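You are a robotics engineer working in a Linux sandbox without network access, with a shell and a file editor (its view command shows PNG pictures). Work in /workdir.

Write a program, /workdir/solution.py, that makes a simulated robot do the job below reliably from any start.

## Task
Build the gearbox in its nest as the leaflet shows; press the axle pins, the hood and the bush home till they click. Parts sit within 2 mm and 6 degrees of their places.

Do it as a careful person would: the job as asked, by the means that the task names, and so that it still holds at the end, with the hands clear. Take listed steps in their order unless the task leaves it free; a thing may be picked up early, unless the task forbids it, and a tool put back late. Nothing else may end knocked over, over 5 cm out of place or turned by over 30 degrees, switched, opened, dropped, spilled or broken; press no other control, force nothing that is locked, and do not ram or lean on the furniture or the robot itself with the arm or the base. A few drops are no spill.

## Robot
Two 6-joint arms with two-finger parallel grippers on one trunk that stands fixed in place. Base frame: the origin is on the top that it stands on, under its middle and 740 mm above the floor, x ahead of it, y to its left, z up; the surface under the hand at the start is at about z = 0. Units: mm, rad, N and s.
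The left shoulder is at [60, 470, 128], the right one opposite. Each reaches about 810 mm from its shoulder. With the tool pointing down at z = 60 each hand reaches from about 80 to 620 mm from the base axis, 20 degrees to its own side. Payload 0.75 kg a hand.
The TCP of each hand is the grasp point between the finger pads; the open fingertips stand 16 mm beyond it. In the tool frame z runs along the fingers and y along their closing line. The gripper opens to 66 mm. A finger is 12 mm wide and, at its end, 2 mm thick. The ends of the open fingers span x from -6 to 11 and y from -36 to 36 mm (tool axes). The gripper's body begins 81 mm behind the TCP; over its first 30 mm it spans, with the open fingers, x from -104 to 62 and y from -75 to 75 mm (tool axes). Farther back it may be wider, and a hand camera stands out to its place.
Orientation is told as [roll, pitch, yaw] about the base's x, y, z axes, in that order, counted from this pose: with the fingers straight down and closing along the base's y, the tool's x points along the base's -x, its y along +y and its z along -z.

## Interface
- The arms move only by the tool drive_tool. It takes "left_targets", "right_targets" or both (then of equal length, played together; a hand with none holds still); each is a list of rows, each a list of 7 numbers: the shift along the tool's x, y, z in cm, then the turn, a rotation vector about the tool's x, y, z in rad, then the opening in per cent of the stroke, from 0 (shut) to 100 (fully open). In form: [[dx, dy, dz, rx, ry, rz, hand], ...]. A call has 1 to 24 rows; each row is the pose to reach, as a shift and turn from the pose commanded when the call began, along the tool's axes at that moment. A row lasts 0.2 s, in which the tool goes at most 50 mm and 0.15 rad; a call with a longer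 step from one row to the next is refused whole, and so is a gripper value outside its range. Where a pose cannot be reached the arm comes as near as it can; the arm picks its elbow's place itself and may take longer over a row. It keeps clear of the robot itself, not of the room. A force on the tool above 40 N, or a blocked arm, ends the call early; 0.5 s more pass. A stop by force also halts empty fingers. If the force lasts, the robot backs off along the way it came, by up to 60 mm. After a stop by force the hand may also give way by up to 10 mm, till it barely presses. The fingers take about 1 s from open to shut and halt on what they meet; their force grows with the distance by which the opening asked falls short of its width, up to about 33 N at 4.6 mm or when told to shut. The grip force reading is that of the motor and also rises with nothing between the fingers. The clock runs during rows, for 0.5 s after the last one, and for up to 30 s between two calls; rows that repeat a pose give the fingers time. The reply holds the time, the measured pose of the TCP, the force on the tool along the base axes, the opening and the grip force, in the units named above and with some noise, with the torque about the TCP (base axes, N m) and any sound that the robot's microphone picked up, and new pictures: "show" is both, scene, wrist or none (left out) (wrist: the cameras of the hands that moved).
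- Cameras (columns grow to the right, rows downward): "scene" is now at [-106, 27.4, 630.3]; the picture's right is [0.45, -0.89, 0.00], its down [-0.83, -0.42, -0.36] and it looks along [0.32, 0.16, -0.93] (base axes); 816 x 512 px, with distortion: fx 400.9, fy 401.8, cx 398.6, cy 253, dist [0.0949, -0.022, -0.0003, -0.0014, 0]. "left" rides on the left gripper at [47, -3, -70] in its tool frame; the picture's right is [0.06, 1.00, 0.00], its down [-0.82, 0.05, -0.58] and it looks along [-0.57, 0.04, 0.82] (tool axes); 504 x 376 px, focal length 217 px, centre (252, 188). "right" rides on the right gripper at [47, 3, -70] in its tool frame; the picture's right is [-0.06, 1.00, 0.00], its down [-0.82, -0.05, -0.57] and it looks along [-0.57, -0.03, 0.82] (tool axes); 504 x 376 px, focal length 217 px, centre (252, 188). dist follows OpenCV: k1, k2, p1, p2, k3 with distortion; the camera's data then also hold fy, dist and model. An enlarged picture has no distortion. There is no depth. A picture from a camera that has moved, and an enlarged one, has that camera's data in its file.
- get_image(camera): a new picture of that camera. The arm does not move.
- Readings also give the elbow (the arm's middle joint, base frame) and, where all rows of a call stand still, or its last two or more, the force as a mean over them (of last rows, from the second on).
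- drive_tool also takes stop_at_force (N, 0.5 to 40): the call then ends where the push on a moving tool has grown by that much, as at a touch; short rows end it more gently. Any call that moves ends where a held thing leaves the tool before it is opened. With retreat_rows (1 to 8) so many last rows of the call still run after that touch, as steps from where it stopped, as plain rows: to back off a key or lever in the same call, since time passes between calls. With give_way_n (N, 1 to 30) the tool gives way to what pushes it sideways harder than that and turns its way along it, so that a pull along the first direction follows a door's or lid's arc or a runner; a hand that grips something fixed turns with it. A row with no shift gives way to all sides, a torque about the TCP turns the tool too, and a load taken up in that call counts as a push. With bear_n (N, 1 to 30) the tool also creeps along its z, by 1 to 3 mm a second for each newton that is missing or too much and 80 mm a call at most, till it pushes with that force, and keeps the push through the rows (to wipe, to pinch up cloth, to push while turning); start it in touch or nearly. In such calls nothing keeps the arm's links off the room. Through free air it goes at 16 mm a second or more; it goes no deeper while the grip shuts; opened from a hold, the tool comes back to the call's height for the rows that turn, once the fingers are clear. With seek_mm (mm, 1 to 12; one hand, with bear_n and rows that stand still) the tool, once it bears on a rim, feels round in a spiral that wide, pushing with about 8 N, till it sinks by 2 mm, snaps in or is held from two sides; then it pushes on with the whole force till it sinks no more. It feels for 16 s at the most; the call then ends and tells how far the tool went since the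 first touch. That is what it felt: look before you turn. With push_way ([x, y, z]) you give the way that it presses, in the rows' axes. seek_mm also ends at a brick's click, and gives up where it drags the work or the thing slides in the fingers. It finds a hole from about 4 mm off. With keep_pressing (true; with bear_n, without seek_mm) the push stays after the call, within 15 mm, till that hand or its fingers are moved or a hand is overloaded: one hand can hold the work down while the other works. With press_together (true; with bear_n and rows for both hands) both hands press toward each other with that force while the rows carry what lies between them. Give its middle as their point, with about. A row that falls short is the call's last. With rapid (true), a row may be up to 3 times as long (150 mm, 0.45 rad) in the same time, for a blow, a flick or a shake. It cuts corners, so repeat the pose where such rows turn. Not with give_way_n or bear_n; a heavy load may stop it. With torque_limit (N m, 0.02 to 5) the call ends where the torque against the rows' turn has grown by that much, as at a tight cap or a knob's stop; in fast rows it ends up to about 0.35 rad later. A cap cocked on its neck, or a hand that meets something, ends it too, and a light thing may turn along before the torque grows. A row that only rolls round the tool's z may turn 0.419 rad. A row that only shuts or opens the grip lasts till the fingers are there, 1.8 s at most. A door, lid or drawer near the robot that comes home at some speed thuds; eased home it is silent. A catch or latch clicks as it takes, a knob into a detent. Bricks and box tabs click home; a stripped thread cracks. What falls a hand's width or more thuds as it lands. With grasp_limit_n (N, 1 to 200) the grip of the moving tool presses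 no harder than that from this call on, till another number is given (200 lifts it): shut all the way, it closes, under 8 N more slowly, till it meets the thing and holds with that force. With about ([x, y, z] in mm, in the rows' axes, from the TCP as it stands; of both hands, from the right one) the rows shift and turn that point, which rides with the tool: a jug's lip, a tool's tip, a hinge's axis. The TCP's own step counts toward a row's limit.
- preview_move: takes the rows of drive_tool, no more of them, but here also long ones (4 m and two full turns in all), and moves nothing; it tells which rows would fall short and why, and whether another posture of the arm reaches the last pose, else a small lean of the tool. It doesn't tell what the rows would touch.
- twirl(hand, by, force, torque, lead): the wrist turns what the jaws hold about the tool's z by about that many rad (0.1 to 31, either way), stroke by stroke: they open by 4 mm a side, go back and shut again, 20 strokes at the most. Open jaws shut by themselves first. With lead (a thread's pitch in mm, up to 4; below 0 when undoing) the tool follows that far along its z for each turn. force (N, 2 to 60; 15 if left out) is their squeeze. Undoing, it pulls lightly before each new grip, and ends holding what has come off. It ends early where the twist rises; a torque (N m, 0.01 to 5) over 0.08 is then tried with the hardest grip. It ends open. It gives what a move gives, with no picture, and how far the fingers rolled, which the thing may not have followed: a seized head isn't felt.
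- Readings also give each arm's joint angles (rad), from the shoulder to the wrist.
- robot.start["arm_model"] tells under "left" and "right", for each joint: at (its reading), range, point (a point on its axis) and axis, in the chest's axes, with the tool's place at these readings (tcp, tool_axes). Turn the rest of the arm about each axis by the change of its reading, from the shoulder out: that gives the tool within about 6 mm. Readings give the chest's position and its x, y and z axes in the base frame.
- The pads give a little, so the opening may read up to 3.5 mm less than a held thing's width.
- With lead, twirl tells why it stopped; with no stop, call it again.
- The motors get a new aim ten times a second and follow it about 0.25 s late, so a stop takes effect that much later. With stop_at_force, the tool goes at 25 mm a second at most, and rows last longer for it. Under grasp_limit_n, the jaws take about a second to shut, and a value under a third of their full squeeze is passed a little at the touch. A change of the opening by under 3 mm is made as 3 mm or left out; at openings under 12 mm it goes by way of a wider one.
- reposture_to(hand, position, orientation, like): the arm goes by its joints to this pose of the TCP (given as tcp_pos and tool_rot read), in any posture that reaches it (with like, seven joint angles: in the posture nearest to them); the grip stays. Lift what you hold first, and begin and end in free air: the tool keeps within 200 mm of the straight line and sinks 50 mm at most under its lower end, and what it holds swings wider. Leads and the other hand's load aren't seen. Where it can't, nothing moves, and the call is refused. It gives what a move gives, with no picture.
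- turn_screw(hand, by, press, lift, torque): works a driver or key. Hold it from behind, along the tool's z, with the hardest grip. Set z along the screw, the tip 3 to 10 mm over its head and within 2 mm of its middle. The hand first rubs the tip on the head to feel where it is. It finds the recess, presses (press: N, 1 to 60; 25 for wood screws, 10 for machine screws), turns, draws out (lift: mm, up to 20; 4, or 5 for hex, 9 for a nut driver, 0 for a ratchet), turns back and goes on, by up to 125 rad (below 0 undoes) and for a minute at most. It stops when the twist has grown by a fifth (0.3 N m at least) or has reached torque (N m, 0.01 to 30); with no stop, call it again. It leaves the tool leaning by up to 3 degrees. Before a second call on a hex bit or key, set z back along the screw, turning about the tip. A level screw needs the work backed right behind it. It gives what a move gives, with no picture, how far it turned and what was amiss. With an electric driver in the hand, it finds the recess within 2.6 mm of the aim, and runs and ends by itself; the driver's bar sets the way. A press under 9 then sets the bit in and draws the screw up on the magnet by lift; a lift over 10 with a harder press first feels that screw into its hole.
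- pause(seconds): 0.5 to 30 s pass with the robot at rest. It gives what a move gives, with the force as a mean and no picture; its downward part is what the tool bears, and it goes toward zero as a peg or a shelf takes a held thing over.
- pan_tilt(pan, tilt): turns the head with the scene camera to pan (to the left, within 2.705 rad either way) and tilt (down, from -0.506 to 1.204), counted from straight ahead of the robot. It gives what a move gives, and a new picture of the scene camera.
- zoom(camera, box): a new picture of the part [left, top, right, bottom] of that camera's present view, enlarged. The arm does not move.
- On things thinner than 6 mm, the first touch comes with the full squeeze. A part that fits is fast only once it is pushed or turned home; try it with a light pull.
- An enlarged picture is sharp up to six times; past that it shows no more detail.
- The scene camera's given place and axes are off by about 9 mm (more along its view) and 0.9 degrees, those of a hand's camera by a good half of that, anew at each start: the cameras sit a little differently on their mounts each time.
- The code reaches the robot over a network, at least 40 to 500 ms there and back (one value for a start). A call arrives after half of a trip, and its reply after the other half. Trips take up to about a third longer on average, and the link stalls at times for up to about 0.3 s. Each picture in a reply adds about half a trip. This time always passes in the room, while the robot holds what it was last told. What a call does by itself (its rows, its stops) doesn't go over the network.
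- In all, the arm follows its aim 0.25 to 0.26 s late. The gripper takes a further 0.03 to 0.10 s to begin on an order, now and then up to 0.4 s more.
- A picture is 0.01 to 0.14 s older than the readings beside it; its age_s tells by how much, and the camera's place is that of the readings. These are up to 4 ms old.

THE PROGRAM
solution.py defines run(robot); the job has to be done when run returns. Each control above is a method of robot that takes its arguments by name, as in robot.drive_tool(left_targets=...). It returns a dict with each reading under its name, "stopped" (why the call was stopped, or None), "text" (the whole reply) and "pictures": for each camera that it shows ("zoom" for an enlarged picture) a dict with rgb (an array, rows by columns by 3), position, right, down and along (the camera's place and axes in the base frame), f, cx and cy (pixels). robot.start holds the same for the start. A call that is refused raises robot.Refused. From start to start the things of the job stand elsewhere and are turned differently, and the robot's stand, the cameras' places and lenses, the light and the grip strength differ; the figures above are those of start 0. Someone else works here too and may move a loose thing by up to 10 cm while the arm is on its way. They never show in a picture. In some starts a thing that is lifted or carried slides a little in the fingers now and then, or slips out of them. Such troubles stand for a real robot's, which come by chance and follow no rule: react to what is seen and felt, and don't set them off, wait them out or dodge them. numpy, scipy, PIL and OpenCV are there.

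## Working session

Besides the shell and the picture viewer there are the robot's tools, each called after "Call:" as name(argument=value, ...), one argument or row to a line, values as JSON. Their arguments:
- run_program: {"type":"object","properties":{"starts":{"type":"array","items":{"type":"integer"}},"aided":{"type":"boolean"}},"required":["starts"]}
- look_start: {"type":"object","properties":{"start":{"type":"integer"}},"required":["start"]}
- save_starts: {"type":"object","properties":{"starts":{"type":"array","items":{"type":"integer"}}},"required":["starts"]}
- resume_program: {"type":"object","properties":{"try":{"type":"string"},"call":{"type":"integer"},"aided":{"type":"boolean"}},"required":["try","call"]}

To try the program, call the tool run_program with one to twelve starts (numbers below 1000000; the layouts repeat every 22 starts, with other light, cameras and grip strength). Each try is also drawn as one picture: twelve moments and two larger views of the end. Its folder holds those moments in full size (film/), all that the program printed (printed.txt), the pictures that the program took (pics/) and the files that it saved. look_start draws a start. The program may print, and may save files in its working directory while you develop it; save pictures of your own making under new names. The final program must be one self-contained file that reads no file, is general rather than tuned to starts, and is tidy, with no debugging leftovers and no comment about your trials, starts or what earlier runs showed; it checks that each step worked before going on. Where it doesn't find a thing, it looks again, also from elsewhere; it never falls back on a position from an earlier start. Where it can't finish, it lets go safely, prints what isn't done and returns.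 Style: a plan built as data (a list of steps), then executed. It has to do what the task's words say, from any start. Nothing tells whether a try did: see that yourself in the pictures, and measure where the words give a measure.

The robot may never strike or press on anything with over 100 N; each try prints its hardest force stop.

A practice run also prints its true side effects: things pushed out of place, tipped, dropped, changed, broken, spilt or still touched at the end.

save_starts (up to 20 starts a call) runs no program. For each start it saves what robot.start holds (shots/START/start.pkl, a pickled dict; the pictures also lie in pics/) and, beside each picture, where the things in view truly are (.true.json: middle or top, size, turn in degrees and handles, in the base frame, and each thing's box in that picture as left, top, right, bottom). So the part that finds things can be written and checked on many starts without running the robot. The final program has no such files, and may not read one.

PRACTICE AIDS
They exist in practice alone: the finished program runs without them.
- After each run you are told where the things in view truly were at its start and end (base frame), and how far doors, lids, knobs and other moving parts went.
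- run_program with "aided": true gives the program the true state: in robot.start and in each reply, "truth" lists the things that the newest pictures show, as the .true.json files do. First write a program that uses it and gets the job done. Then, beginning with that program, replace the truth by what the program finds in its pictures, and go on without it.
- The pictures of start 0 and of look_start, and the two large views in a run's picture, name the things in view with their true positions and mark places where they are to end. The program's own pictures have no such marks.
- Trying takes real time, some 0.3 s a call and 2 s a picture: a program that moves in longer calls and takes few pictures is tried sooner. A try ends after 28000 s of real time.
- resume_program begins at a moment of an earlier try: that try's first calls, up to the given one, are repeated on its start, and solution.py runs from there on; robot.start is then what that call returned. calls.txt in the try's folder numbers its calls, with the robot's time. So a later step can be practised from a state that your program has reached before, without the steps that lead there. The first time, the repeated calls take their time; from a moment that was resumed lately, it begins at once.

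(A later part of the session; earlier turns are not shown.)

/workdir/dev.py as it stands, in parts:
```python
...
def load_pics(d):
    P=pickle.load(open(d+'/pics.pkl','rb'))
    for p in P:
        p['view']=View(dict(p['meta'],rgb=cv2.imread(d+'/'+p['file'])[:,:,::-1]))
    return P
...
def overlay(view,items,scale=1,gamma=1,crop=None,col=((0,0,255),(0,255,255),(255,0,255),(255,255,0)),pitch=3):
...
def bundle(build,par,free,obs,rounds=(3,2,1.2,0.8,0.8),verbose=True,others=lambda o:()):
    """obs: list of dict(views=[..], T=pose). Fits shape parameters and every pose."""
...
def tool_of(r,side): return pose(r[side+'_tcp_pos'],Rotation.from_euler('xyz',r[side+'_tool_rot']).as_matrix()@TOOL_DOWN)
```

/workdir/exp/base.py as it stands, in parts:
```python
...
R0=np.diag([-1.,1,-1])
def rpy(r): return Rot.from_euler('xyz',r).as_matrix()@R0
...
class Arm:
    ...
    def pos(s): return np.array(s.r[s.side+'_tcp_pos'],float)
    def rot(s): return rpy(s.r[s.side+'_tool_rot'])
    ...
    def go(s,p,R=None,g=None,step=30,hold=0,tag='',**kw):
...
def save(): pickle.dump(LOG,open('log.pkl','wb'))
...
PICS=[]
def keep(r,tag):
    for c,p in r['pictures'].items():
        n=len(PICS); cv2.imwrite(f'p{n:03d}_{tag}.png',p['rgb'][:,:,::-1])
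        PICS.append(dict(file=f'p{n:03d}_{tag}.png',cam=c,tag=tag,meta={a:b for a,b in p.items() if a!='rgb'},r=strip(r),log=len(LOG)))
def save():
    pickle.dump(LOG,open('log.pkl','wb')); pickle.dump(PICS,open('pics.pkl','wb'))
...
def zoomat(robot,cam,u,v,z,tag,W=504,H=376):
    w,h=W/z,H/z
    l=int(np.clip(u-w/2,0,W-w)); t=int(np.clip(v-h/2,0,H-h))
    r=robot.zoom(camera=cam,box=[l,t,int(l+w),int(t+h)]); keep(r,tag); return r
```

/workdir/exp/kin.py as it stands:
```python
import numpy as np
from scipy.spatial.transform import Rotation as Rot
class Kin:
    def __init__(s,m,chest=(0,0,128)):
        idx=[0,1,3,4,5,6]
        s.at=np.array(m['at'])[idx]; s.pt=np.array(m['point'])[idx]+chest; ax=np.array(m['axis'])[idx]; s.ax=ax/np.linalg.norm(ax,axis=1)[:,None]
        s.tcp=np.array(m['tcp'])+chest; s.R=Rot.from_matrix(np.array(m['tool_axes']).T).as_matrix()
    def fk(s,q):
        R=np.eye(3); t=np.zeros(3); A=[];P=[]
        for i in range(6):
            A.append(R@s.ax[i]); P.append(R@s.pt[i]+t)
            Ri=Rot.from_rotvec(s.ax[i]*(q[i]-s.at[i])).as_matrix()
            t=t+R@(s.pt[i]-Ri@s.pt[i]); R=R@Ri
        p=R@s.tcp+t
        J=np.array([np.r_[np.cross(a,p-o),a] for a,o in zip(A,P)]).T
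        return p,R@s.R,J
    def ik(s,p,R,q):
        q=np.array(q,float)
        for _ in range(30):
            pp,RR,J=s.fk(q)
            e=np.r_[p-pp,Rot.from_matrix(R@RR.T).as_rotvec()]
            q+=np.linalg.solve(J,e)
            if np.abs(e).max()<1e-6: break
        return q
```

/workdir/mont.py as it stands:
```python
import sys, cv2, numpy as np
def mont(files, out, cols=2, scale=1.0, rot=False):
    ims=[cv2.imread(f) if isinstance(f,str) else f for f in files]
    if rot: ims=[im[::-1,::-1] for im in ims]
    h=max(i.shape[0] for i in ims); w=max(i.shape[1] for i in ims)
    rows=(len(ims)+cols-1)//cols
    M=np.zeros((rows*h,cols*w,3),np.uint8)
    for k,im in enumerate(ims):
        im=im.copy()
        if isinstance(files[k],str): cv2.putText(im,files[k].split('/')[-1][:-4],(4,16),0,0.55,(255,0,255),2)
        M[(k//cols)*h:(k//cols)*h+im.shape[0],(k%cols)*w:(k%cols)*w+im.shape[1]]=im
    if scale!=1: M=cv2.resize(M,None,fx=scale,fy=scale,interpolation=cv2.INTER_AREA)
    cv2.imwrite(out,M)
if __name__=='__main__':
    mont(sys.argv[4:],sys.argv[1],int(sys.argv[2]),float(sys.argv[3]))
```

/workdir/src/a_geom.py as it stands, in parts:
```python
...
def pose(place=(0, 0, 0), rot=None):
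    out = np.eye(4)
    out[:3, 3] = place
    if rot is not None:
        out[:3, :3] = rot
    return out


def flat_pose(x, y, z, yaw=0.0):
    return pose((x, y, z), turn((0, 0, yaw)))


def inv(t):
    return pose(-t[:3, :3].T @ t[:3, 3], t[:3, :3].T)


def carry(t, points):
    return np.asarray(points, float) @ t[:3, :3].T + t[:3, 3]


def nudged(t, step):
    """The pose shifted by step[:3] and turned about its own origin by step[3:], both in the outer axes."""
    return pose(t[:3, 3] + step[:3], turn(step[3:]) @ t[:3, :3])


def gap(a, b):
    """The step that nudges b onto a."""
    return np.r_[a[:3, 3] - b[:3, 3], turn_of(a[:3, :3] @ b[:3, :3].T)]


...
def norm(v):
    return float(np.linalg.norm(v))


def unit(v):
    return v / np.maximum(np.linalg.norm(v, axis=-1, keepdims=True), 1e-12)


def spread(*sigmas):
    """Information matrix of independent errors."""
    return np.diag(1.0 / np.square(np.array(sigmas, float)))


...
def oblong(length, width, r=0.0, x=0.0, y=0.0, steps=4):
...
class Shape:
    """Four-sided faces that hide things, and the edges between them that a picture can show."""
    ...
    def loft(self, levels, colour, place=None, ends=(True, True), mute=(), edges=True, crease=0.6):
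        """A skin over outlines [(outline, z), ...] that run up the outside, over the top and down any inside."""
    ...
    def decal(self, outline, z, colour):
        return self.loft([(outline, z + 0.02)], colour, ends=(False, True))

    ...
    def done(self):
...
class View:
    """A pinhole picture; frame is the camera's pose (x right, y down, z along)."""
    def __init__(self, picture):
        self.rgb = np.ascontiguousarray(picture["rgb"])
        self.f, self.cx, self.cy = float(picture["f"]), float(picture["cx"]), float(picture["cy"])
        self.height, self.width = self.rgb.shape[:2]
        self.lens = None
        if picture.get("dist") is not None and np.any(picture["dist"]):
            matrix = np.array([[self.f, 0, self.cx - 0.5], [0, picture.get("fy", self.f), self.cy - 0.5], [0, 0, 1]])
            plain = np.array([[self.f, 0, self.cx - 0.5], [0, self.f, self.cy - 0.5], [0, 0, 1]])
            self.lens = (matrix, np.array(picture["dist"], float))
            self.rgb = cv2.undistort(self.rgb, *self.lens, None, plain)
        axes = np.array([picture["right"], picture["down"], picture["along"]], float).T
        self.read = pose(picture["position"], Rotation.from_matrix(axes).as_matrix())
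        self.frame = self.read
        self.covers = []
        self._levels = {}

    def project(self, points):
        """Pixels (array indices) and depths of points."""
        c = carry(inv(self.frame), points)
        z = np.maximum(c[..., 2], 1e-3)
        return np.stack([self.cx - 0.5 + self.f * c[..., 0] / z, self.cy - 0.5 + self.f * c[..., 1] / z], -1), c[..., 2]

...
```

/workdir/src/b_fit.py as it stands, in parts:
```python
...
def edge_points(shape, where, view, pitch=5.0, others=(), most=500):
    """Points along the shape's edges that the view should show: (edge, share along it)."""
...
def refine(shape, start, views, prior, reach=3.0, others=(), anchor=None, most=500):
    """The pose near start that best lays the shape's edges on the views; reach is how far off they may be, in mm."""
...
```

View /workdir/v/a.png

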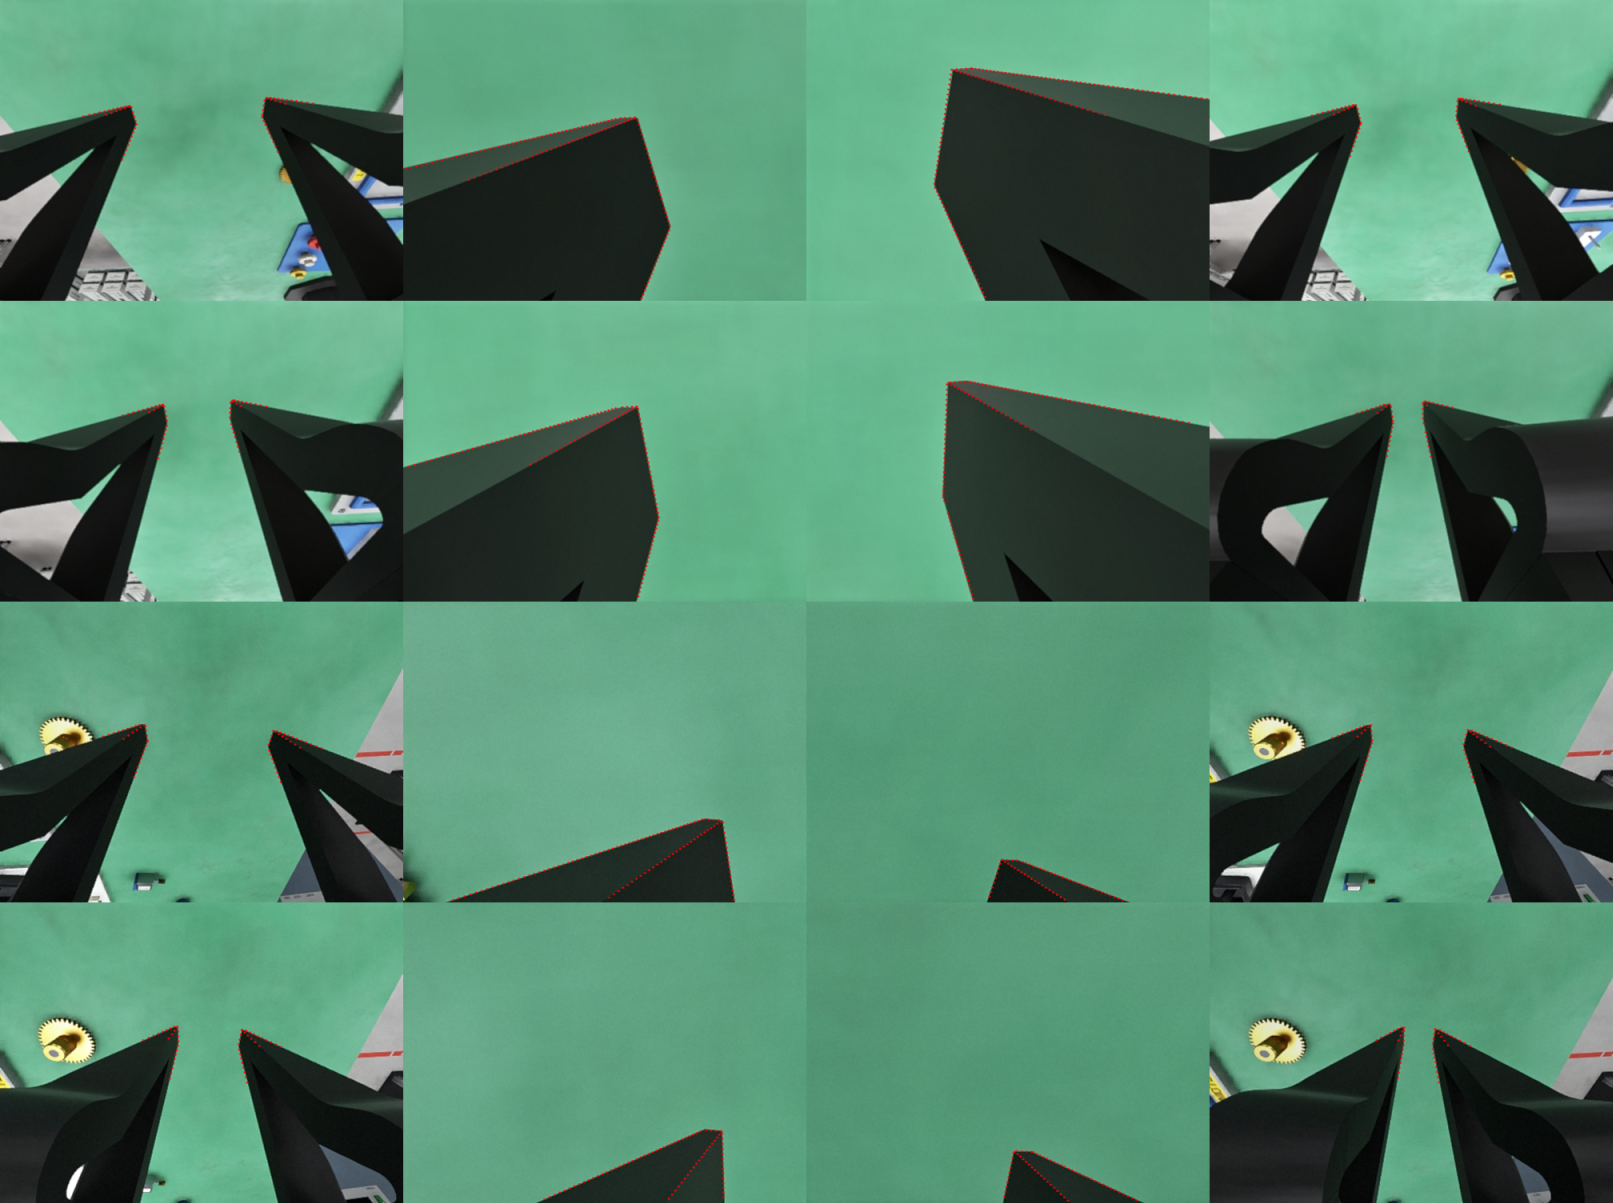

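```bash
cd /workdir; cat >> src/b_fit.py <<'EOF'


def edge_maps(view, slack):
    """For eight directions, how near each pixel is to an edge of that direction; with the maps' scale."""
    key = ("edges", round(slack))
    if key not in view.memo:
        scale = min(1.0, 3.0 / max(key[1], 1))
        image = cv2.resize(view.rgb.astype(np.float32), None, fx=max(scale, 0.5), fy=max(scale, 0.5), interpolation=cv2.INTER_AREA)
        image = cv2.GaussianBlur(image, (0, 0), 0.9)
        gx, gy = cv2.Sobel(image, cv2.CV_32F, 1, 0, scale=0.125), cv2.Sobel(image, cv2.CV_32F, 0, 1, scale=0.125)
        xx, yy, xy = (gx * gx).mean(2), (gy * gy).mean(2), (gx * gy).mean(2)
        size, angle = np.sqrt(xx + yy), 0.5 * np.arctan2(2 * xy, xx - yy)
        floor = 0.6 + 0.025 * image.mean(2) + 2 * np.percentile(size, 25)
        strength = size ** 2 / (size ** 2 + floor ** 2)
        wide = max(1, round(key[1] * max(scale, 0.5)))
        kernel = cv2.getStructuringElement(cv2.MORPH_ELLIPSE, (2 * wide - 1, 2 * wide - 1))
        maps = [cv2.dilate(strength * np.cos(angle - k * math.pi / 8) ** 16, kernel) for k in range(8)]
        maps = np.array([cv2.GaussianBlur(m, (0, 0), 0.6 * wide) for m in maps])
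        maps -= 0.5 * maps.mean(0)
        view.memo[key] = (np.pad(maps, ((0, 0), (1, 1), (1, 1))), max(scale, 0.5))
    return view.memo[key]


def sweep(shape, starts, shifts, view, slack, keep=3):
    """The best few of all the poses in starts, each moved by each of the shifts; slack in pixels."""
    maps, scale = edge_maps(view, slack)
    found = []
    for start in starts:
        edge, share = edge_points(shape, start, view, most=160)
        if len(edge) < 8:
            continue
        run = (shape.b[edge] - shape.a[edge]) @ start[:3, :3].T
        points = carry(start, shape.a[edge]) + share[:, None] * run
        along = view.project(points + 0.05 * unit(run))[0] - view.project(points)[0]
        way = np.round(np.arctan2(along[:, 0], -along[:, 1]) * 8 / math.pi).astype(int) % 8
        pixels = (view.project(points[None] + shifts[:, None])[0] + 0.5) * scale + 1
        u = np.clip(pixels[..., 0], 0, maps.shape[2] - 1).astype(int)
        v = np.clip(pixels[..., 1], 0, maps.shape[1] - 1).astype(int)
        score = maps[way, v, u].mean(1)
        for _ in range(keep):
            k = int(np.argmax(score))
            found.append((float(score[k]), nudged(start, np.r_[shifts[k], 0, 0, 0])))
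            score[np.abs(pixels[:, ::20] - pixels[k, ::20]).max((1, 2)) < 2.5 * slack * scale] = -1
    found.sort(key=lambda item: -item[0])
    return [where for _, where in found[:keep]]


def lattice(axes, reaches, steps):
    """Shifts along the given axes, out to each reach in the given steps."""
    ticks = [np.arange(-round(r / s), round(r / s) + 1) * s for r, s in zip(reaches, steps)]
    return np.stack(np.meshgrid(*ticks), -1).reshape(-1, len(ticks)) @ np.asarray(axes, float)


def sight_axes(view, point):
    """Two axes across the line of sight to a point, and one along it."""
    along = unit(point - view.frame[:3, 3])
    right = unit(np.cross(view.frame[:3, 1], along))
    return np.array([right, np.cross(along, right), along])
EOF
sed -i 's/self\._levels/self.memo/g' src/a_geom.py
cat > exp/fing3.py <<'EOF'
from dev import *
def fingers(opening,w=10.07,t=1.6,y0=-0.1,xa=9.22,xb=-12.57,yi=2.28,yib=2.09,yo=11.73,zb=0.,L=22.):
    s=Shape()
    for sg in (1,-1):
        h=opening/2+y0
        tip=np.array([(w/2,h+t,16),(-w/2,h+t,16+zb),(-w/2,h,16+zb),(w/2,h,16)]); root=np.array([(xa,h+yo,16-L),(xb,h+yo,16-L),(xb,h+yib,16-L),(xa,h+yi,16-L)])
        root=tip+(root-tip)*1.6
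        lv=[root*[1,sg,1],tip*[1,sg,1]]
        s.loft([(o[::sg],None) for o in lv],(20,20,20),mute=(0,),crease=0.9)
    return s.done()
G=[];ims=[]
for s in range(22):
    d=pickle.load(open(f'shots/{s}/start.pkl','rb'))
    for side in('left','right'):
        if side not in d['pictures']: continue
        v=View(d['pictures'][side]); v.frame=inv(tool_of(d,side))@v.read
        sh=fingers(d[side+'_opening'])
        c=sweep(sh,[np.eye(4)],lattice(np.eye(3),(18,18,18),(1.5,1.5,1.5)),v,3)
        f=max((refine(sh,T,[v],spread(9,9,9,.01,.01,.01),3,anchor=np.eye(4)) for T in c),key=lambda f:f.score)
        g=gap(f.pose,np.eye(4))*[1,1,1,57.3,57.3,57.3]; G.append(g)
        print(s,side,g,round(f.score,2),v.f, v.frame[:3,3])
print(np.mean(G,0),np.std(G,0))
EOF
time python3 -c "exec(open('exp/fing3.py').read())"
```

```text
0 left [-1.63 -3.17  1.93  0.13 -0.6   0.3 ] 0.86 216.9 [ 46.98  -2.7  -69.79]
0 right [-1.67 -5.14  6.99 -0.37 -0.41  0.33] 0.93 216.9 [ 46.84   2.91 -70.01]
1 left [ 3.26 -1.55  5.33  0.06  0.07 -0.18] 0.92 216.9 [ 47.46  -3.51 -70.05]
1 right [-6.55  1.89  7.29  0.03 -0.33 -0.48] 0.89 216.9 [ 47.35   2.41 -69.19]
2 left [ 1.63 -1.49  6.72  0.09  0.2   0.08] 0.92 216.9 [ 48.4   -2.69 -70.03]
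2 right [-6.89 -0.91  0.77 -0.04 -0.4   0.26] 0.89 216.9 [ 47.54   3.37 -69.54]
3 left [ 1.4   3.51 -6.63  0.15  0.02 -0.27] 0.9 216.9 [ 46.85  -3.45 -70.17]
3 right [13.94 -1.42 -2.1  -0.13 -0.16 -0.13] 0.89 216.9 [ 48.08   2.48 -68.89]
4 left [ 6.82  1.03 -4.54  0.05 -0.17  0.02] 0.9 216.9 [ 46.72  -2.1  -69.8 ]
4 right [-6.42 -1.39  7.82  0.21  0.44 -0.25] 0.92 216.9 [ 46.68   2.66 -69.71]
5 left [ 1.48  7.8   7.3  -0.04  0.11 -0.08] 0.92 216.9 [ 47.74  -2.16 -69.79]
5 right [-5.49 -1.45  3.67 -0.07  0.03  0.04] 0.86 216.9 [ 47.51   3.51 -69.24]
6 left [ 0.62 -1.44  7.36  0.24 -0.12  0.09] 0.91 216.9 [ 48.15  -3.11 -69.88]
6 right [ 8.55  4.98 -8.06 -0.17 -0.23 -0.17] 0.92 216.9 [ 47.79   3.21 -69.2 ]
7 left [ 7.21  1.   -6.57  0.15 -0.44  0.35] 0.9 216.9 [ 46.53  -2.76 -69.92]
7 right [ 17.39   7.26 -15.84  -0.01  -0.02  -0.11] 0.85 216.9 [ 46.99   2.51 -69.39]
8 left [-0.66  4.12  2.79 -0.04  0.25 -0.17] 0.85 216.9 [ 47.99  -2.39 -69.97]
8 right [ 3.96 -4.74 -3.36  0.19  0.12  0.46] 0.9 216.9 [ 47.28   3.26 -69.41]
9 left [ 5.1  -9.    1.95  0.35 -0.14  0.01] 0.9 216.9 [ 48.05  -2.55 -69.87]
9 right [ 1.18 -0.73 -3.69  0.24 -0.07 -0.43] 0.84 216.9 [ 47.33   2.95 -69.47]
10 left [ 3.13 -2.24  5.35  0.6   0.25  0.22] 0.91 216.9 [ 46.94  -3.54 -69.68]
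10 right [-1.35 -2.86  6.62  0.09  0.52  0.12] 0.91 216.9 [ 47.55   2.29 -69.41]
11 left [-7.67  0.62  2.3   0.04 -0.39  0.24] 0.81 216.9 [ 47.36  -1.56 -69.64]
11 right [ 4.77  2.52 -5.83 -0.02  0.28  0.18] 0.93 216.9 [ 46.74   3.26 -69.31]
12 left [ 8.76  7.18 -0.88  0.2   0.42 -0.05] 0.91 216.9 [ 46.92  -3.78 -69.79]
12 right [ 9.71  0.73 -9.36 -0.27 -0.13  0.18] 0.92 216.9 [ 47.28   2.22 -69.51]
13 left [ 6.78  5.66  0.39 -0.06 -0.02 -0.18] 0.92 216.9 [ 47.93  -2.07 -69.69]
13 right [ 9.63 -0.34 -8.93 -0.19 -0.29  0.31] 0.9 216.9 [ 47.51   3.56 -69.32]
14 left [-0.98 -1.74  2.41 -0.05  0.11  0.31] 0.93 216.9 [ 46.59  -2.38 -70.31]
14 right [ 3.88 -3.89 -1.29  0.07  0.52  0.09] 0.85 216.9 [ 46.73   2.96 -69.39]
15 left [ 5.84 -0.06  2.03 -0.25 -0.77 -0.12] 0.91 216.9 [ 46.59  -2.06 -70.1 ]
15 right [-3.65  4.14 -1.02  0.18 -0.12 -0.3 ] 0.93 216.9 [ 46.59   2.78 -69.4 ]
16 left [ 5.7   1.6   2.04  0.22  0.29 -0.13] 0.92 216.9 [ 47.95  -2.52 -69.87]
16 right [ 8.29  2.13  3.93  0.02  0.23 -0.01] 0.93 216.9 [ 47.53   3.09 -69.5 ]
17 left [ 2.1  -9.73  7.86  0.31 -0.11  0.05] 0.91 216.9 [ 47.42  -3.71 -69.99]
17 right [ 6.59  5.18 -0.97  0.09 -0.52 -0.41] 0.92 216.9 [ 47.38   2.36 -69.2 ]
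18 left [ 6.57 -2.77 -2.94 -0.17 -0.21  0.34] 0.89 216.9 [ 48.47  -2.7  -69.77]
18 right [ 6.83  6.23 -5.11  0.21  0.08 -0.2 ] 0.91 216.9 [ 47.68   3.66 -69.42]
19 left [ 6.36 -2.84 -4.88 -0.2   0.23  0.46] 0.92 216.9 [ 47.89  -3.36 -69.89]
19 right [ 7.42 -0.01 -4.97  0.37  0.59 -0.63] 0.91 216.9 [ 47.79   3.01 -69.5 ]
20 left [-0.87 -1.41  3.94 -0.27  0.3   0.16] 0.93 216.9 [ 46.69  -2.51 -70.09]
20 right [ 2.69  0.33 -0.01  0.14 -0.41  0.1 ] 0.92 216.9 [ 46.92   2.73 -69.41]
21 left [10.82 -2.52 -1.8  -0.53  0.16  0.36] 0.91 216.9 [ 47.78  -3.49 -70.21]
21 right [-6.05  0.13  5.3   0.04 -0.27 -0.22] 0.91 216.9 [ 47.39   2.71 -69.2 ]
[ 3.15  0.12  0.08  0.04 -0.03  0.01] [5.69 3.87 5.5  0.21 0.32 0.26]
real	0m16.409s
user	0m12.767s
sys	0m1.674s
```

```bash
cd /workdir; cat > src/c_models.py <<'EOF'


# ---------------------------------------------------------------- the things of the job

BLACK, GREY, WHITE, BLUE = (35, 35, 38), (150, 150, 155), (225, 225, 218), (45, 90, 165)
YELLOW, RED, BRASS, GREEN = (215, 185, 45), (170, 35, 35), (135, 90, 25), (15, 75, 35)
NAVY, STEEL = (25, 65, 125), (105, 115, 115)


def finger_shape(opening, length=35.0):
    """Both fingers in the grip frame: the tool's axes, with the origin midway between the fingertips."""
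    shape = Shape()
    inner = opening / 2 - 0.1
    tip = np.array([(5, inner + 1.6, 0), (-5, inner + 1.6, 0), (-5, inner, 0), (5, inner, 0)])
    root = tip + length * np.array([(0.19, 0.46, -1), (-0.343, 0.46, -1), (-0.343, 0.095, -1), (0.19, 0.104, -1)])
    for side in (1, -1):
        shape.loft([((o * [1, side, 1])[::side], None) for o in (root, tip)], BLACK, mute=(0,), crease=0.9)
    return shape.done()
EOF
cat > exp/nest.py <<'EOF'
from dev import *
def nest(L=184,y0=-52,y1=39,t=5,r=5,ol=74,ow=37,il=66.5,iw=29.5,h=13,c=3,ch=3,g=14,lx=35,ly0=-50,ly1=-40):
    s=Shape()
    o=oblong(L,y1-y0,r,0,(y0+y1)/2)
    s.loft([(o,0),(o,t)],GREY,mute=(0,))
    for sg in (1,-1):
        sec=[(ol,ow,t),(ol,ow,h),(il+c,iw+c,h),(il,iw,h-ch),(il,iw,t)][::-1]
        lv=[[(g,-b,z) for a,b,z in sec],[(a,-b,z) for a,b,z in sec],[(a,b,z) for a,b,z in sec],[(g,b,z) for a,b,z in sec]]
        s.loft([(np.array(l)*[sg,sg,1],None) for l in lv],BLUE,crease=0.9,mute=(1,2))
    s.decal(oblong(2*lx,ly1-ly0,0,0,(ly0+ly1)/2),t,YELLOW)
    return s.done()
def cover(opening):
    return finger_shape(opening,70)
if __name__=='__main__':
    P=load_pics('runs/007_start3')
    obs=[]
    par=dict(L=184,y0=-52,y1=39,t=5,r=5,ol=74,ow=37,il=66.5,iw=29.5,h=13,c=3,ch=3,g=14,lx=35,ly0=-50,ly1=-40)
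    sh=nest(**par)
    for side in('right','left'):
        f=[p for p in P if p['tag']==side+'_fin100'][0]; v=f['view']; M=inv(tool_of(f['r'],side))@v.read; v.frame=M
        fs=finger_shape(66); T0=pose((2.5,0,16))
        c=sweep(fs,[T0],lattice(np.eye(3),(18,18,18),(1.5,1.5,1.5)),v,3)
        G=inv(M)@max((refine(fs,T,[v],spread(9,9,9,.01,.01,.01),3,anchor=T0) for T in c),key=lambda f:f.score).pose
        print(np.std([gap(inv(tool_of(p['r'],side))@p['view'].read,M) for p in P if p['tag']==side+'_nest'],0)*[1,1,1,1e3,1e3,1e3])
        for p in P:
            if p['tag']==side+'_nest':
                v=p['view']; v.frame=v.read@inv(G)@inv(inv(M)@T0)@np.eye(4) if 0 else v.read@inv(M)@T0@inv(G)
                v.covers=[(cover(66),v.frame@G)]
                N0=flat_pose(119,13.7,0,np.pi/2)
                starts=[nudged(N0,np.r_[0,0,z,0,0,a]) for z in(-12,0,12) for a in(-.08,-.04,0,.04,.08)]
                c=sweep(sh,starts,lattice(np.eye(3)[:2],(30,30),(2,2)),v,5,4)
                ft=max((refine(sh,T,[v],spread(20,20,20,.08,.08,.08),8) for T in c),key=lambda f:f.score)
                obs.append(dict(views=[v],T=ft.pose,p=p,side=side,G=G))
    print(np.round([refine(sh,o['T'],o['views'],spread(20,20,20,.08,.08,.08),1).score for o in obs],2))
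    free=[k for k in par if k not in('ol','t')]
    par=bundle(nest,par,free,obs,rounds=(3,3,2,2,1.5,1.2,1,.8,.8))
    print(np.round([o['score'] for o in obs],2))
    sh=nest(**par)
    mont([overlay(o['views'][0],[(sh,o['T'])],1.5,crop=(0,0,504,300)) for o in obs[2::7]],'v/a.png',2,1)
    pickle.dump((par,[dict(T=o['T'],frame=o['views'][0].frame,read=o['views'][0].read,r=o['p']['r'],side=o['side'],G=o['G'],score=o['score'],log=o['p']['log']) for o in obs]),open('exp/nest.pkl','wb'))
EOF
time python3 -c "exec(open('exp/nest.py').read())"
```

```text
[0.24 0.32 0.17 0.59 0.53 0.62]
[0.36 0.56 0.19 0.79 0.56 0.69]
[0.53 0.58 0.53 0.52 0.49 0.46 0.49 0.49 0.36 0.53 0.53 0.54 0.53 0.46 0.48 0.48 0.52 0.46 0.54 0.59 0.5  0.58 0.57 0.44 0.55 0.54 0.52 0.55 0.48 0.48 0.55 0.48 0.48
 0.54 0.53 0.49 0.52 0.48 0.49 0.51 0.51 0.46]
score 0.685 L=183.45(0.05) y0=-51.61(0.02) y1=39.32(0.02) r=4.93(0.11) ow=37.78(0.01) il=66.57(0.02) iw=29.76(0.01) h=9.64(0.02) c=1.96(0.01) ch=2.83(0.10) g=13.94(0.01) lx=35.00(0.03) ly0=-49.98(0.02) ly1=-39.74(0.02)
[0.68 0.73 0.73 0.66 0.62 0.51 0.67 0.79 0.52 0.57 0.68 0.77 0.78 0.59 0.74 0.74 0.79 0.68 0.65 0.74 0.76 0.69 0.66 0.66 0.64 0.56 0.54 0.82 0.81 0.6  0.7  0.72 0.76
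 0.69 0.67 0.67 0.73 0.67 0.62 0.69 0.75 0.72]
real	0m19.926s
user	0m19.300s
sys	0m0.685s
```

View /workdir/v/a.png

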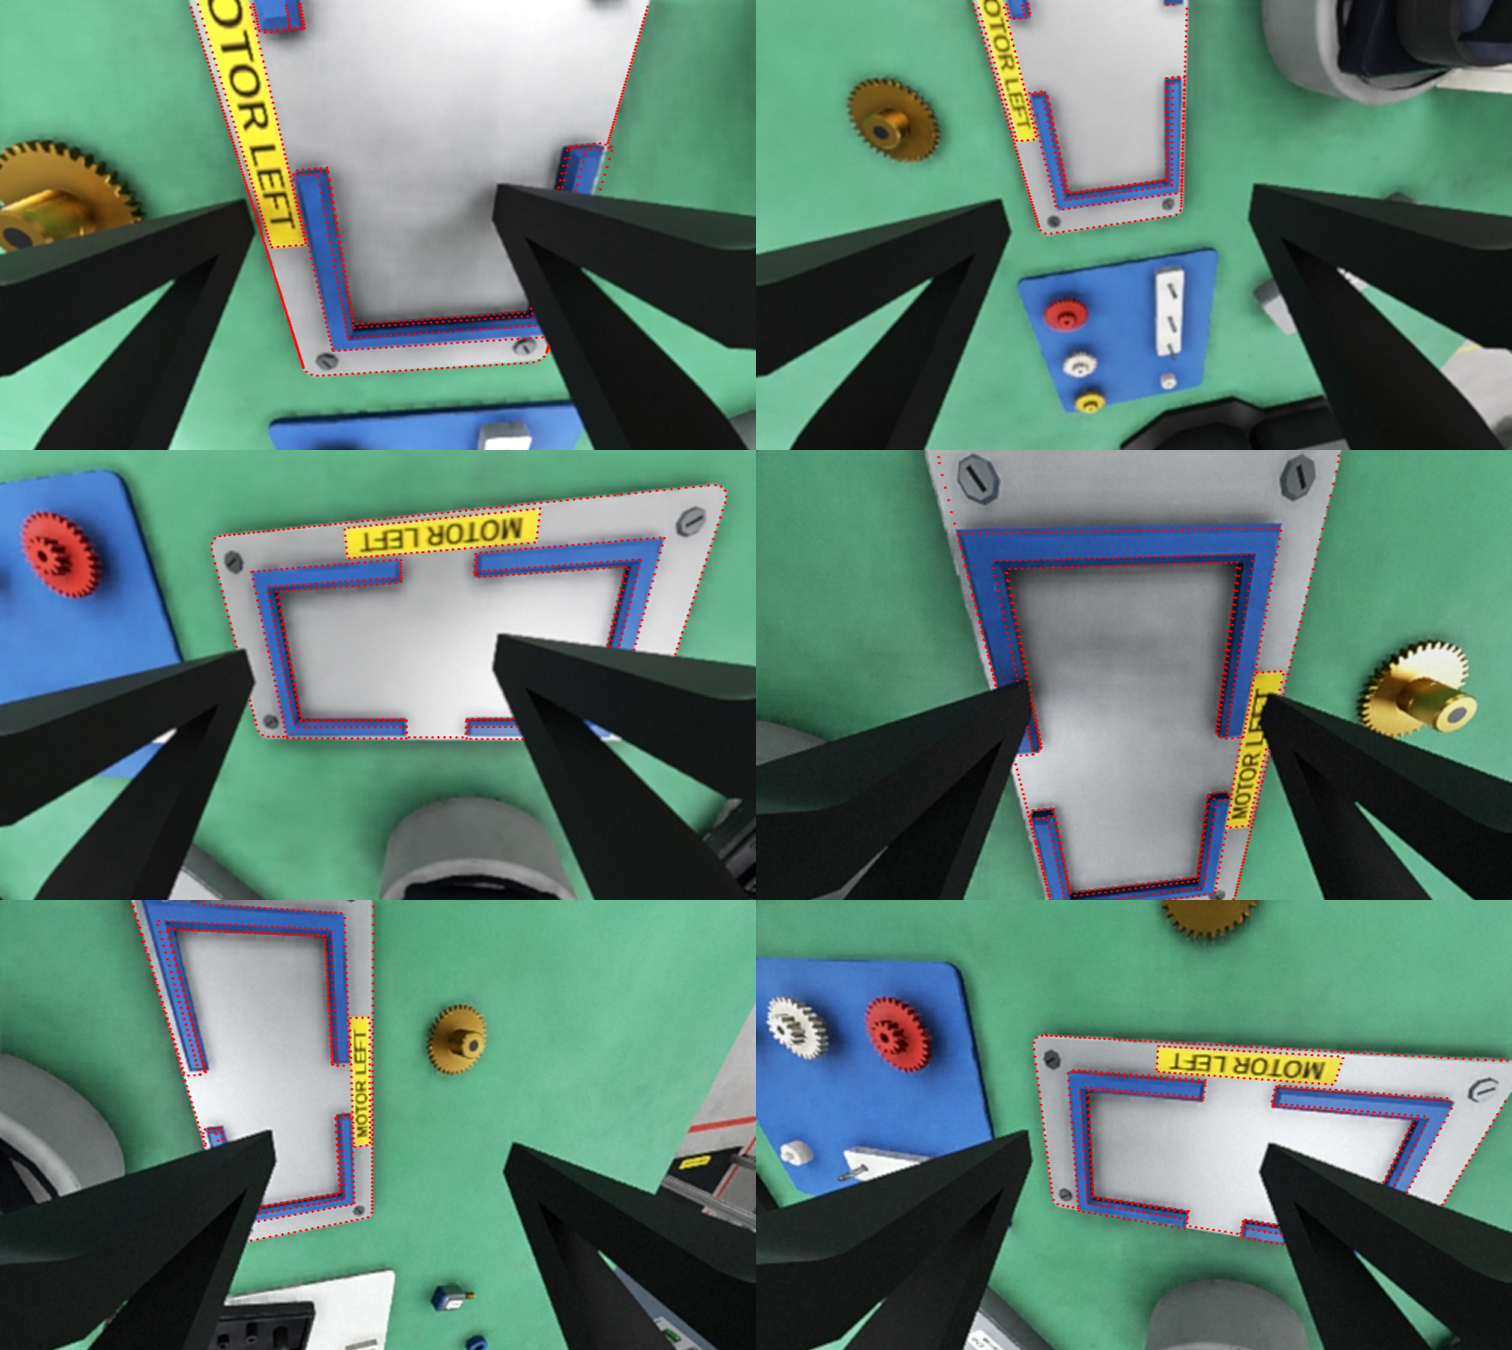

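```bash
cd /workdir; cat > exp/armerr.py <<'EOF'
from dev import *
from kin import Kin
from scipy.optimize import least_squares
par,O=pickle.load(open('exp/nest.pkl','rb'))
S=pickle.load(open('shots/3/start.pkl','rb'))
L=pickle.load(open('runs/007_start3/log.pkl','rb'))
N0=flat_pose(119,13.7,3,np.pi/2)
for side in('right','left'):
    K=Kin(S['arm_model'][side]); oo=[o for o in O if o['side']==side]
    M=[inv(o['frame']@o['G'])@o['T'] for o in oo]  # nest in grip frame
    Q=[]
    for o in oo:
        t=o['frame']@o['G']@inv(pose((2.5,0,16)))
        Q.append(K.ik(t[:3,3],t[:3,:3],np.array(o['r'][side+'_joint angles'])[[0,1,3,4,5,6]]))
    Q=np.array(Q)
    def res(x,mode,raw=False):
        N=nudged(N0,np.r_[x[:3],0,0,x[3]]); out=[]
        for q,m in zip(Q,M):
            p,R,J=K.fk(q)
            dq=x[4:10].copy()
            if mode>=2: dq=dq+x[16:22]*J[2]/400
            p,R,_=K.fk(q+dq); Tg=pose(p,R)@pose((2.5,0,16))
            if mode>=1: Tg=Tg@nudged(np.eye(4),x[10:16])
            out.append(gap(N@inv(m),Tg))
        out=np.array(out)
        if raw: return out*[1,1,1,57.3,57.3,57.3]
        return np.r_[(out*[1,1,1,150,150,150]).ravel(),x[:4]*[.05,.05,.3,1],x[4:10]*5,x[10:16]*[.3,.3,.3,60,60,60],x[16:]*5]
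    x=np.zeros(22); r=res(x,0,True); print(side,'raw mean',r.mean(0),'std',r.std(0))
    for mode in(0,1,2):
        x=least_squares(res,x,args=(mode,),x_scale=np.r_[1,1,1,[.01]*7,1,1,1,[.01]*9]).x; r=res(x,mode,True)
        print(mode,'nest',x[:4],'dq',x[4:10]*1e3,'tool',x[10:16]*[1,1,1,1e3,1e3,1e3],x[16:]*1e3,'\n   res',r.std(0))
    x=least_squares(res,x,args=(1,),x_scale=np.r_[1,1,1,[.01]*7,1,1,1,[.01]*9]).x; r=res(x,1,True)
    for k,o in enumerate(oo):
        J=K.fk(Q[k])[2]; l=L[o['log']-1]; qc=K.ik(l['p'],l['R'],Q[k])
        print(r[k],(np.linalg.solve(J,r[k]/[1,1,1,57.3,57.3,57.3])*1e3).round(0),((qc-Q[k])*1e3).round(0))
EOF
time python3 -c "exec(open('exp/armerr.py').read())"
```

```text
right raw mean [-14.04  -5.    -1.06   1.06   1.34  -1.51] std [1.59 0.9  1.19 0.52 0.81 0.36]
0 nest [ 1.78 11.81 -0.55  0.03] dq [ 15.64   9.39  -9.91  27.56 -13.33   8.4 ] tool [0. 0. 0. 0. 0. 0.] [0. 0. 0. 0. 0. 0.] 
   res [1.66 0.82 0.86 0.52 0.78 0.27]
1 nest [ 1.4   8.64 -2.18  0.02] dq [ 15.91   5.76  -1.37  26.57 -13.38  13.66] tool [ 1.84 -0.01  0.93  0.24 -8.67  0.09] [0. 0. 0. 0. 0. 0.] 
   res [0.81 0.71 0.93 0.55 0.64 0.28]
2 nest [ 1.31  7.96 -1.54  0.02] dq [ 15.77  -7.04  23.13  26.49 -11.61  16.18] tool [ 1.89 -0.02  2.07  0.2  -8.47  0.11] [ -0.    -6.58  31.06  -6.53 -70.78   0.4 ] 
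   res [0.78 0.7  0.87 0.55 0.63 0.28]
[ 0.38 -0.08  1.42 -0.91  0.64  0.07] [ -5.   9. -22.  14.  28. -15.] [ 0.  4. -8. 10.  2. -0.]
[-0.67 -0.43 -0.23  0.43 -0.66  0.2 ] [  5. -13.  23. -10. -20.   2.] [-6.  2. -4.  8.  5. -7.]
[ 0.36  0.24 -0.26  0.18 -0.67  0.09] [  4.  -3.   6. -11.  -8.   5.] [  5. -39.   7.   8.  -7.   5.]
[ 1.23  0.12  1.07 -0.27  1.33  0.34] [-12.   7. -15.  25.  18. -24.] [ -8. -40.  20.  10. -13.  -5.]
[ 0.5   0.72 -2.41  0.27 -0.08  0.07] [ -1.   1.   6.  -1. -12.  -0.] [  0.  12. -18.  10.   8.  -3.]
[-1.51  0.02 -0.63  0.26 -0.84 -0.67] [  9.  -4.   9. -14. -11.  26.] [ -0. -30.   2.  18.   2. -16.]
[-1.1  -0.42  0.82  0.71 -0.12  0.04] [  1. -11.  17.   3. -17.  -4.] [ -4. -30.   4.  11.  -4.  -4.]
[ 0.6  -0.44 -0.08  0.13  0.51 -0.1 ] [-5. -2.  3. 10. -2. -6.] [  1.  12. -18.   8.   8.  -1.]
[-0.81 -0.6  -0.07  0.13 -0.88 -0.86] [  7.  -5.  10. -16.  -9.  27.] [  1.  12. -20.  13.  11.  -3.]
[-1.94 -1.2  -0.89  0.89 -0.94  0.2 ] [  8. -23.  42. -12. -38.  -1.] [ -7.  10. -13.  14.   8.  -8.]
[-0.35  0.11  0.19 -0.2  -0.43 -0.04] [ 4.  1. -3. -9.  3.  7.] [ -0. -33.  -3.   6.   6.  -3.]
[ 0.52 -0.07 -0.77  0.22 -0.66  0.02] [  3.  -3.   9. -11. -11.   6.] [ 3.  0. -8.  8.  9. -2.]
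[ 1.19  1.37  1.6  -0.85  0.76  0.42] [ -5.  24. -47.  10.  41.  -7.] [ -6. -23.  -4.   9.   4.  -5.]
[ 0.08 -0.53 -0.31  0.42 -0.06  0.01] [ -1.  -6.  11.   1. -13.  -2.] [ -8. -28.   4.   9.  -6.  -9.]
[ 0.31 -0.01  0.02 -0.15  0.64  0.07] [-5.  3. -6. 11.  7. -9.] [ 3.  7. -7.  6.  4.  1.]
[ 0.78 -0.39 -0.    0.18  0.49  0.05] [-6. -2.  3. 10. -3. -9.] [ -6. -28.  -2.  12.   2.  -7.]
[-0.27 -0.62 -0.82 -0.01 -0.33 -0.03] [ 3. -1.  6. -7. -4.  6.] [ 1.  9. -9.  9. -3. -4.]
[ 0.16 -0.39 -0.01  0.28  0.33 -0.01] [-3. -4.  7.  7. -7. -5.] [-6. 10.  9. 11.  3. -6.]
[ 0.45  2.17  1.68 -1.46  0.73  0.02] [ -3.  35. -67.   9.  59.  -4.] [ -1.  12. -16.  10.   8.   1.]
[-0.27  0.27 -0.48  0.32 -0.58  0.15] [  4.  -6.  11.  -8. -13.   0.] [ -8.   8.   9.  20.  -8. -10.]
[ 0.36  0.13  0.37 -0.65  0.13 -0.04] [ -1.   9. -17.   0.  20.  -0.] [ -1. -36.  11.   9.  -6.  -5.]
left raw mean [ 0.77 -5.42 -0.74  2.59 -6.31 -3.18] std [1.62 1.53 1.86 0.95 0.78 0.68]
0 nest [-0.02  8.94  2.79 -0.  ] dq [  51.92    6.58   -5.44 -118.85   32.48   30.04] tool [0. 0. 0. 0. 0. 0.] [0. 0. 0. 0. 0. 0.] 
   res [1.24 1.06 1.11 0.73 0.63 0.23]
1 nest [-0.15 10.04  2.69 -0.01] dq [  52.04    6.4    -3.9  -118.26   34.01   26.21] tool [ 0.4   0.3  -0.15 -2.37 -5.61 -0.2 ] [0. 0. 0. 0. 0. 0.] 
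   res [1.21 0.98 1.13 0.72 0.59 0.22]
2 nest [-0.84 15.63  4.55 -0.01] dq [  53.56  -58.63   44.28 -120.52   36.91   20.86] tool [ 0.45  0.37  2.37 -2.21 -6.28 -0.16] [  0.   -38.41  41.2  -54.67 -58.72  -0.13] 
   res [1.2  0.96 1.13 0.67 0.6  0.23]
[-1.66  0.87 -0.89 -0.73 -0.9  -0.23] [  9. -14.  24. -13. -24.  11.] [-0.  5. -5.  6.  1. -4.]
[ 1.15  0.84 -2.05 -0.81  0.25 -0.15] [ -5. -10.  21.   3. -26.  -4.] [ 3. 11.  3.  6. -1.  2.]
[-0.69  0.02  1.34  0.62 -0.39  0.09] [  5.   3. -10.  -9.  17.  11.] [ -5. -28.  12.  13.  -8. -14.]
[-3.14  2.4   2.15 -1.76 -0.85 -0.7 ] [ 12. -34.  42. -11. -40.   4.] [-8.  7. -4.  9.  3. -4.]
[ 3.01 -0.92 -1.93  0.72  1.75  0.33] [-17.  20. -26.  25.  23. -18.] [ -5.  11. -10.  10.  -4.  -5.]
[ 1.68 -0.19 -0.34  0.19  0.66  0.09] [ -8.   5.  -7.  12.   7. -12.] [  1. -25.  11.  12. -10.   0.]
[-0.94 -0.62 -0.2   0.16 -0.13 -0.07] [ 3.  4. -5. -2.  4.  2.] [ -2. -22.   1.   8.  -2.  -8.]
[ 0.28 -0.67  0.2   0.18 -0.21  0.12] [ 1.  4. -7. -4.  6.  4.] [ -1.  17. -19.   7.  12.  -5.]
[ 0.44 -0.24  0.37  0.11 -0.83  0.13] [  5.  -0.  -1. -16.  -0.  14.] [ -3. -16.   1.  10.   2.  -8.]
[ 0.53  2.66 -2.72 -1.61 -0.02 -0.4 ] [ -3. -26.  49.  -0. -52.   0.] [  1. -25.   2.   8.  -2. -12.]
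[-0.53 -0.56  0.97  0.95 -0.27  0.24] [  4.  10. -20.  -5.  27.   6.] [ -8. -27.   6.  19.  -0. -12.]
[-0.37 -0.15  1.11  0.63 -0.5   0.1 ] [  5.   5. -12. -11.  17.  12.] [-2.  9. -8. 13.  1. -6.]
[-0.76 -0.25  0.1  -0.13 -0.5   0.09] [ 5. -3.  4. -7. -6.  8.] [ -3. -17.  -5.  11.   2.  -8.]
[-0.47  0.66 -0.74 -0.36 -0.15 -0.02] [  1.  -5.  11.  -2. -13.   3.] [ -1. -23.   8.  11.  -4.  -7.]
[-0.13 -0.23 -0.18 -0.15 -0.05 -0.05] [ 1. -1.  2. -0. -4. -0.] [ 2.  9. -2. 11. -5. -6.]
[-0.06 -0.75  0.03  0.19  0.13 -0.03] [-0.  5. -8.  2.  6. -2.] [ 3. -1.  8.  8. -5. -3.]
[-0.13 -0.48  0.28  0.05 -0.15 -0.03] [ 2.  1. -3. -3.  2.  2.] [-3. -1. 24. 14. -9. -8.]
[ 0.06 -0.31  0.5   0.13  0.46 -0.01] [-3.  2. -6.  8.  7. -8.] [  3. -33.  22.  13. -14.  -5.]
[ 1.21 -0.72  0.52  0.54  0.66 -0.03] [ -7.   9. -18.  13.  18. -14.] [ -1. -19. -11.   7.  -3.  -1.]
[ 0.15 -1.37  0.62  0.85  0.32  0.11] [ -1.  15. -26.   3.  26.  -1.] [ 2.  9. -3.  9. -2. -7.]
[ 0.36 -0.01  0.62  0.66  0.16  0.1 ] [ -1.   7. -14.   0.  19.   0.] [ -3. -29.  12.  15.  -8. -12.]
real	0m16.697s
user	0m16.754s
sys	0m0.063s
```

```bash
cd /workdir; python3 - <<'EOF'
from dev import *
par,O=pickle.load(open('exp/nest.pkl','rb'))
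cal={}
for side,dq in (('right',[15.9,5.8,-1.4,26.6,-13.4,13.7]),('left',[52,6.4,-3.9,-118.3,34,26.2])):
    o=[o for o in O if o['side']==side][0]
    cal[side]=dict(dq=(np.array(dq)/1e3).tolist(),cam=(pose((2.5,0,16))@inv(o['G'])).tolist())
open('exp/cal3.py','w').write('CAL='+repr(cal)+'\n')
EOF
cat > exp/look.py <<'EOF'
def T4(p,R): T=np.eye(4); T[:3,:3]=R; T[:3,3]=p; return T
class Eye(Arm):
    def __init__(s,robot,side):
        super().__init__(robot,side); s.K=Kin(robot.start['arm_model'][side]); s.dq=np.array(CAL[side]['dq']); s.cam=np.array(CAL[side]['cam'])
    def q(s): return s.K.ik(s.pos(),s.rot(),np.array(s.r[s.side+'_joint angles'])[[0,1,3,4,5,6]])
    def true(s): return T4(*s.K.fk(s.q()+s.dq)[:2])
    def to(s,T,**kw):
        q=s.q()+s.dq; T0=s.true()
        for k in range(1,11):
            Rk=T0[:3,:3]@Rot.from_rotvec(Rot.from_matrix(T0[:3,:3].T@T[:3,:3]).as_rotvec()*k/10).as_matrix()
            q=s.K.ik(T0[:3,3]+(T[:3,3]-T0[:3,3])*k/10,Rk,q)
        p,R,_=s.K.fk(q-s.dq)
        return s.go(p,R,**kw)
    def view(s,target,yaw,lean,d,up=0.0):
        R=Rot.from_euler('z',np.radians(yaw)).as_matrix()@Rot.from_euler('y',-np.radians(lean)).as_matrix()@R0
        ray=s.cam[:3,:3]@np.array([0,-np.sin(up),np.cos(up)])
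        T=T4(np.array(target)-R@(s.cam[:3,3]+ray*d),R)
        if np.linalg.norm(T[:2,3]-s.pos()[:2])>50 and s.pos()[2]<90: s.go(s.p+[0,0,45])
        hi=T.copy(); hi[2,3]=max(hi[2,3]+25,min(s.pos()[2],110)); s.to(hi)
        s.to(T,hold=2)
    def shot(s,pt,z,tag):
        C=s.true()@s.cam; c=np.linalg.inv(C)@np.r_[pt,1]
        r=zoomat(s.robot,s.side,252+216.9*c[0]/c[2],188+216.9*c[1]/c[2],z,tag); PICS[-1]['frame']=C; PICS[-1]['side']=s.side
    def full(s,tag):
        keep(s.robot.get_image(camera=s.side),tag); PICS[-1]['frame']=s.true()@s.cam; PICS[-1]['side']=s.side
def along(c,yaw,x,y=0): a=np.radians(yaw); return np.array(c)+[x*np.cos(a)-y*np.sin(a),x*np.sin(a)+y*np.cos(a),0]
EOF
cat > exp/e3.py <<'EOF'
def run(robot):
    L,Rr=Eye(robot,'left'),Eye(robot,'right')
    L.go([330,330,250])
    V=[(0,0,135,0),(85,0,135,0),(-45,25,175,0),(45,25,175,0),(20,-12,135,0.35)]
    for name,c,base in (('motor',[265,-186,8],50),('driver',[179,-360,7],10),('bush',[306,-284,6],30),('outgear',[235,41,10],70)):
        for k,(yaw,lean,d,up) in enumerate(V):
            Rr.view(c,base+yaw,lean,d,up); Rr.shot(c,4 if name=='motor' else 5,f'{name}_{k}')
    H=[64,-153,15]
    for k,(yaw,lean,d,up) in enumerate([(74,0,150,0),(164,0,160,0),(74,22,185,0),(130,22,185,0),(74,-12,150,.35),(5,0,165,0)]):
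        Rr.view(H,yaw,lean,d,up); Rr.full(f'housing_{k}')
        for x in(-42,0,42): Rr.shot(along(H,-16,x),3,f'housing_{k}')
    N=[120,23,8]
    for k,(yaw,lean,d,up) in enumerate([(90,0,140,0),(170,20,165,0),(120,22,175,0)]):
        Rr.view(N,yaw,lean,d,up); Rr.full(f'nest_{k}')
        for x,y in((0,-30),(0,30),(-62,-25),(62,25),(62,-25)): Rr.shot(along(N,90,x,y),4,f'nest_{k}')
    Rr.go(Rr.p+[0,0,80]); Rr.go([330,-330,250],rpy([0,0,0]))
    for name,c,base in (('white',[179,237,16],-90),('red',[179,177,16],-90),('yellow',[180,297,16],-90),('pin',[99,202,17],-90)):
        for k,(yaw,lean,d,up) in enumerate([(0,0,135,0),(-85,0,135,0),(85,30,190,0),(-60,32,190,0),(20,-12,135,0.35)]):
            if name in('red','yellow') and k in(1,2): continue
            if name=='pin' and k==2: yaw=40
            L.view(c,base+yaw,lean,d,up); L.shot(c,5,f'{name}_{k}')
            if name=='pin': L.full(f'pin_{k}')
    H=[-48,186,15]
    for k,(yaw,lean,d,up) in enumerate([(-53,0,150,0),(-143,0,160,0),(-110,22,185,0)]):
        L.view(H,yaw,lean,d,up); L.full(f'hood_{k}')
        for x in(-42,0,42): L.shot(along(H,37,x),3,f'hood_{k}')
    save()
EOF
cat exp/base.py exp/kin.py exp/cal3.py exp/look.py exp/e3.py > solution.py
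```

```text
(no output)
```

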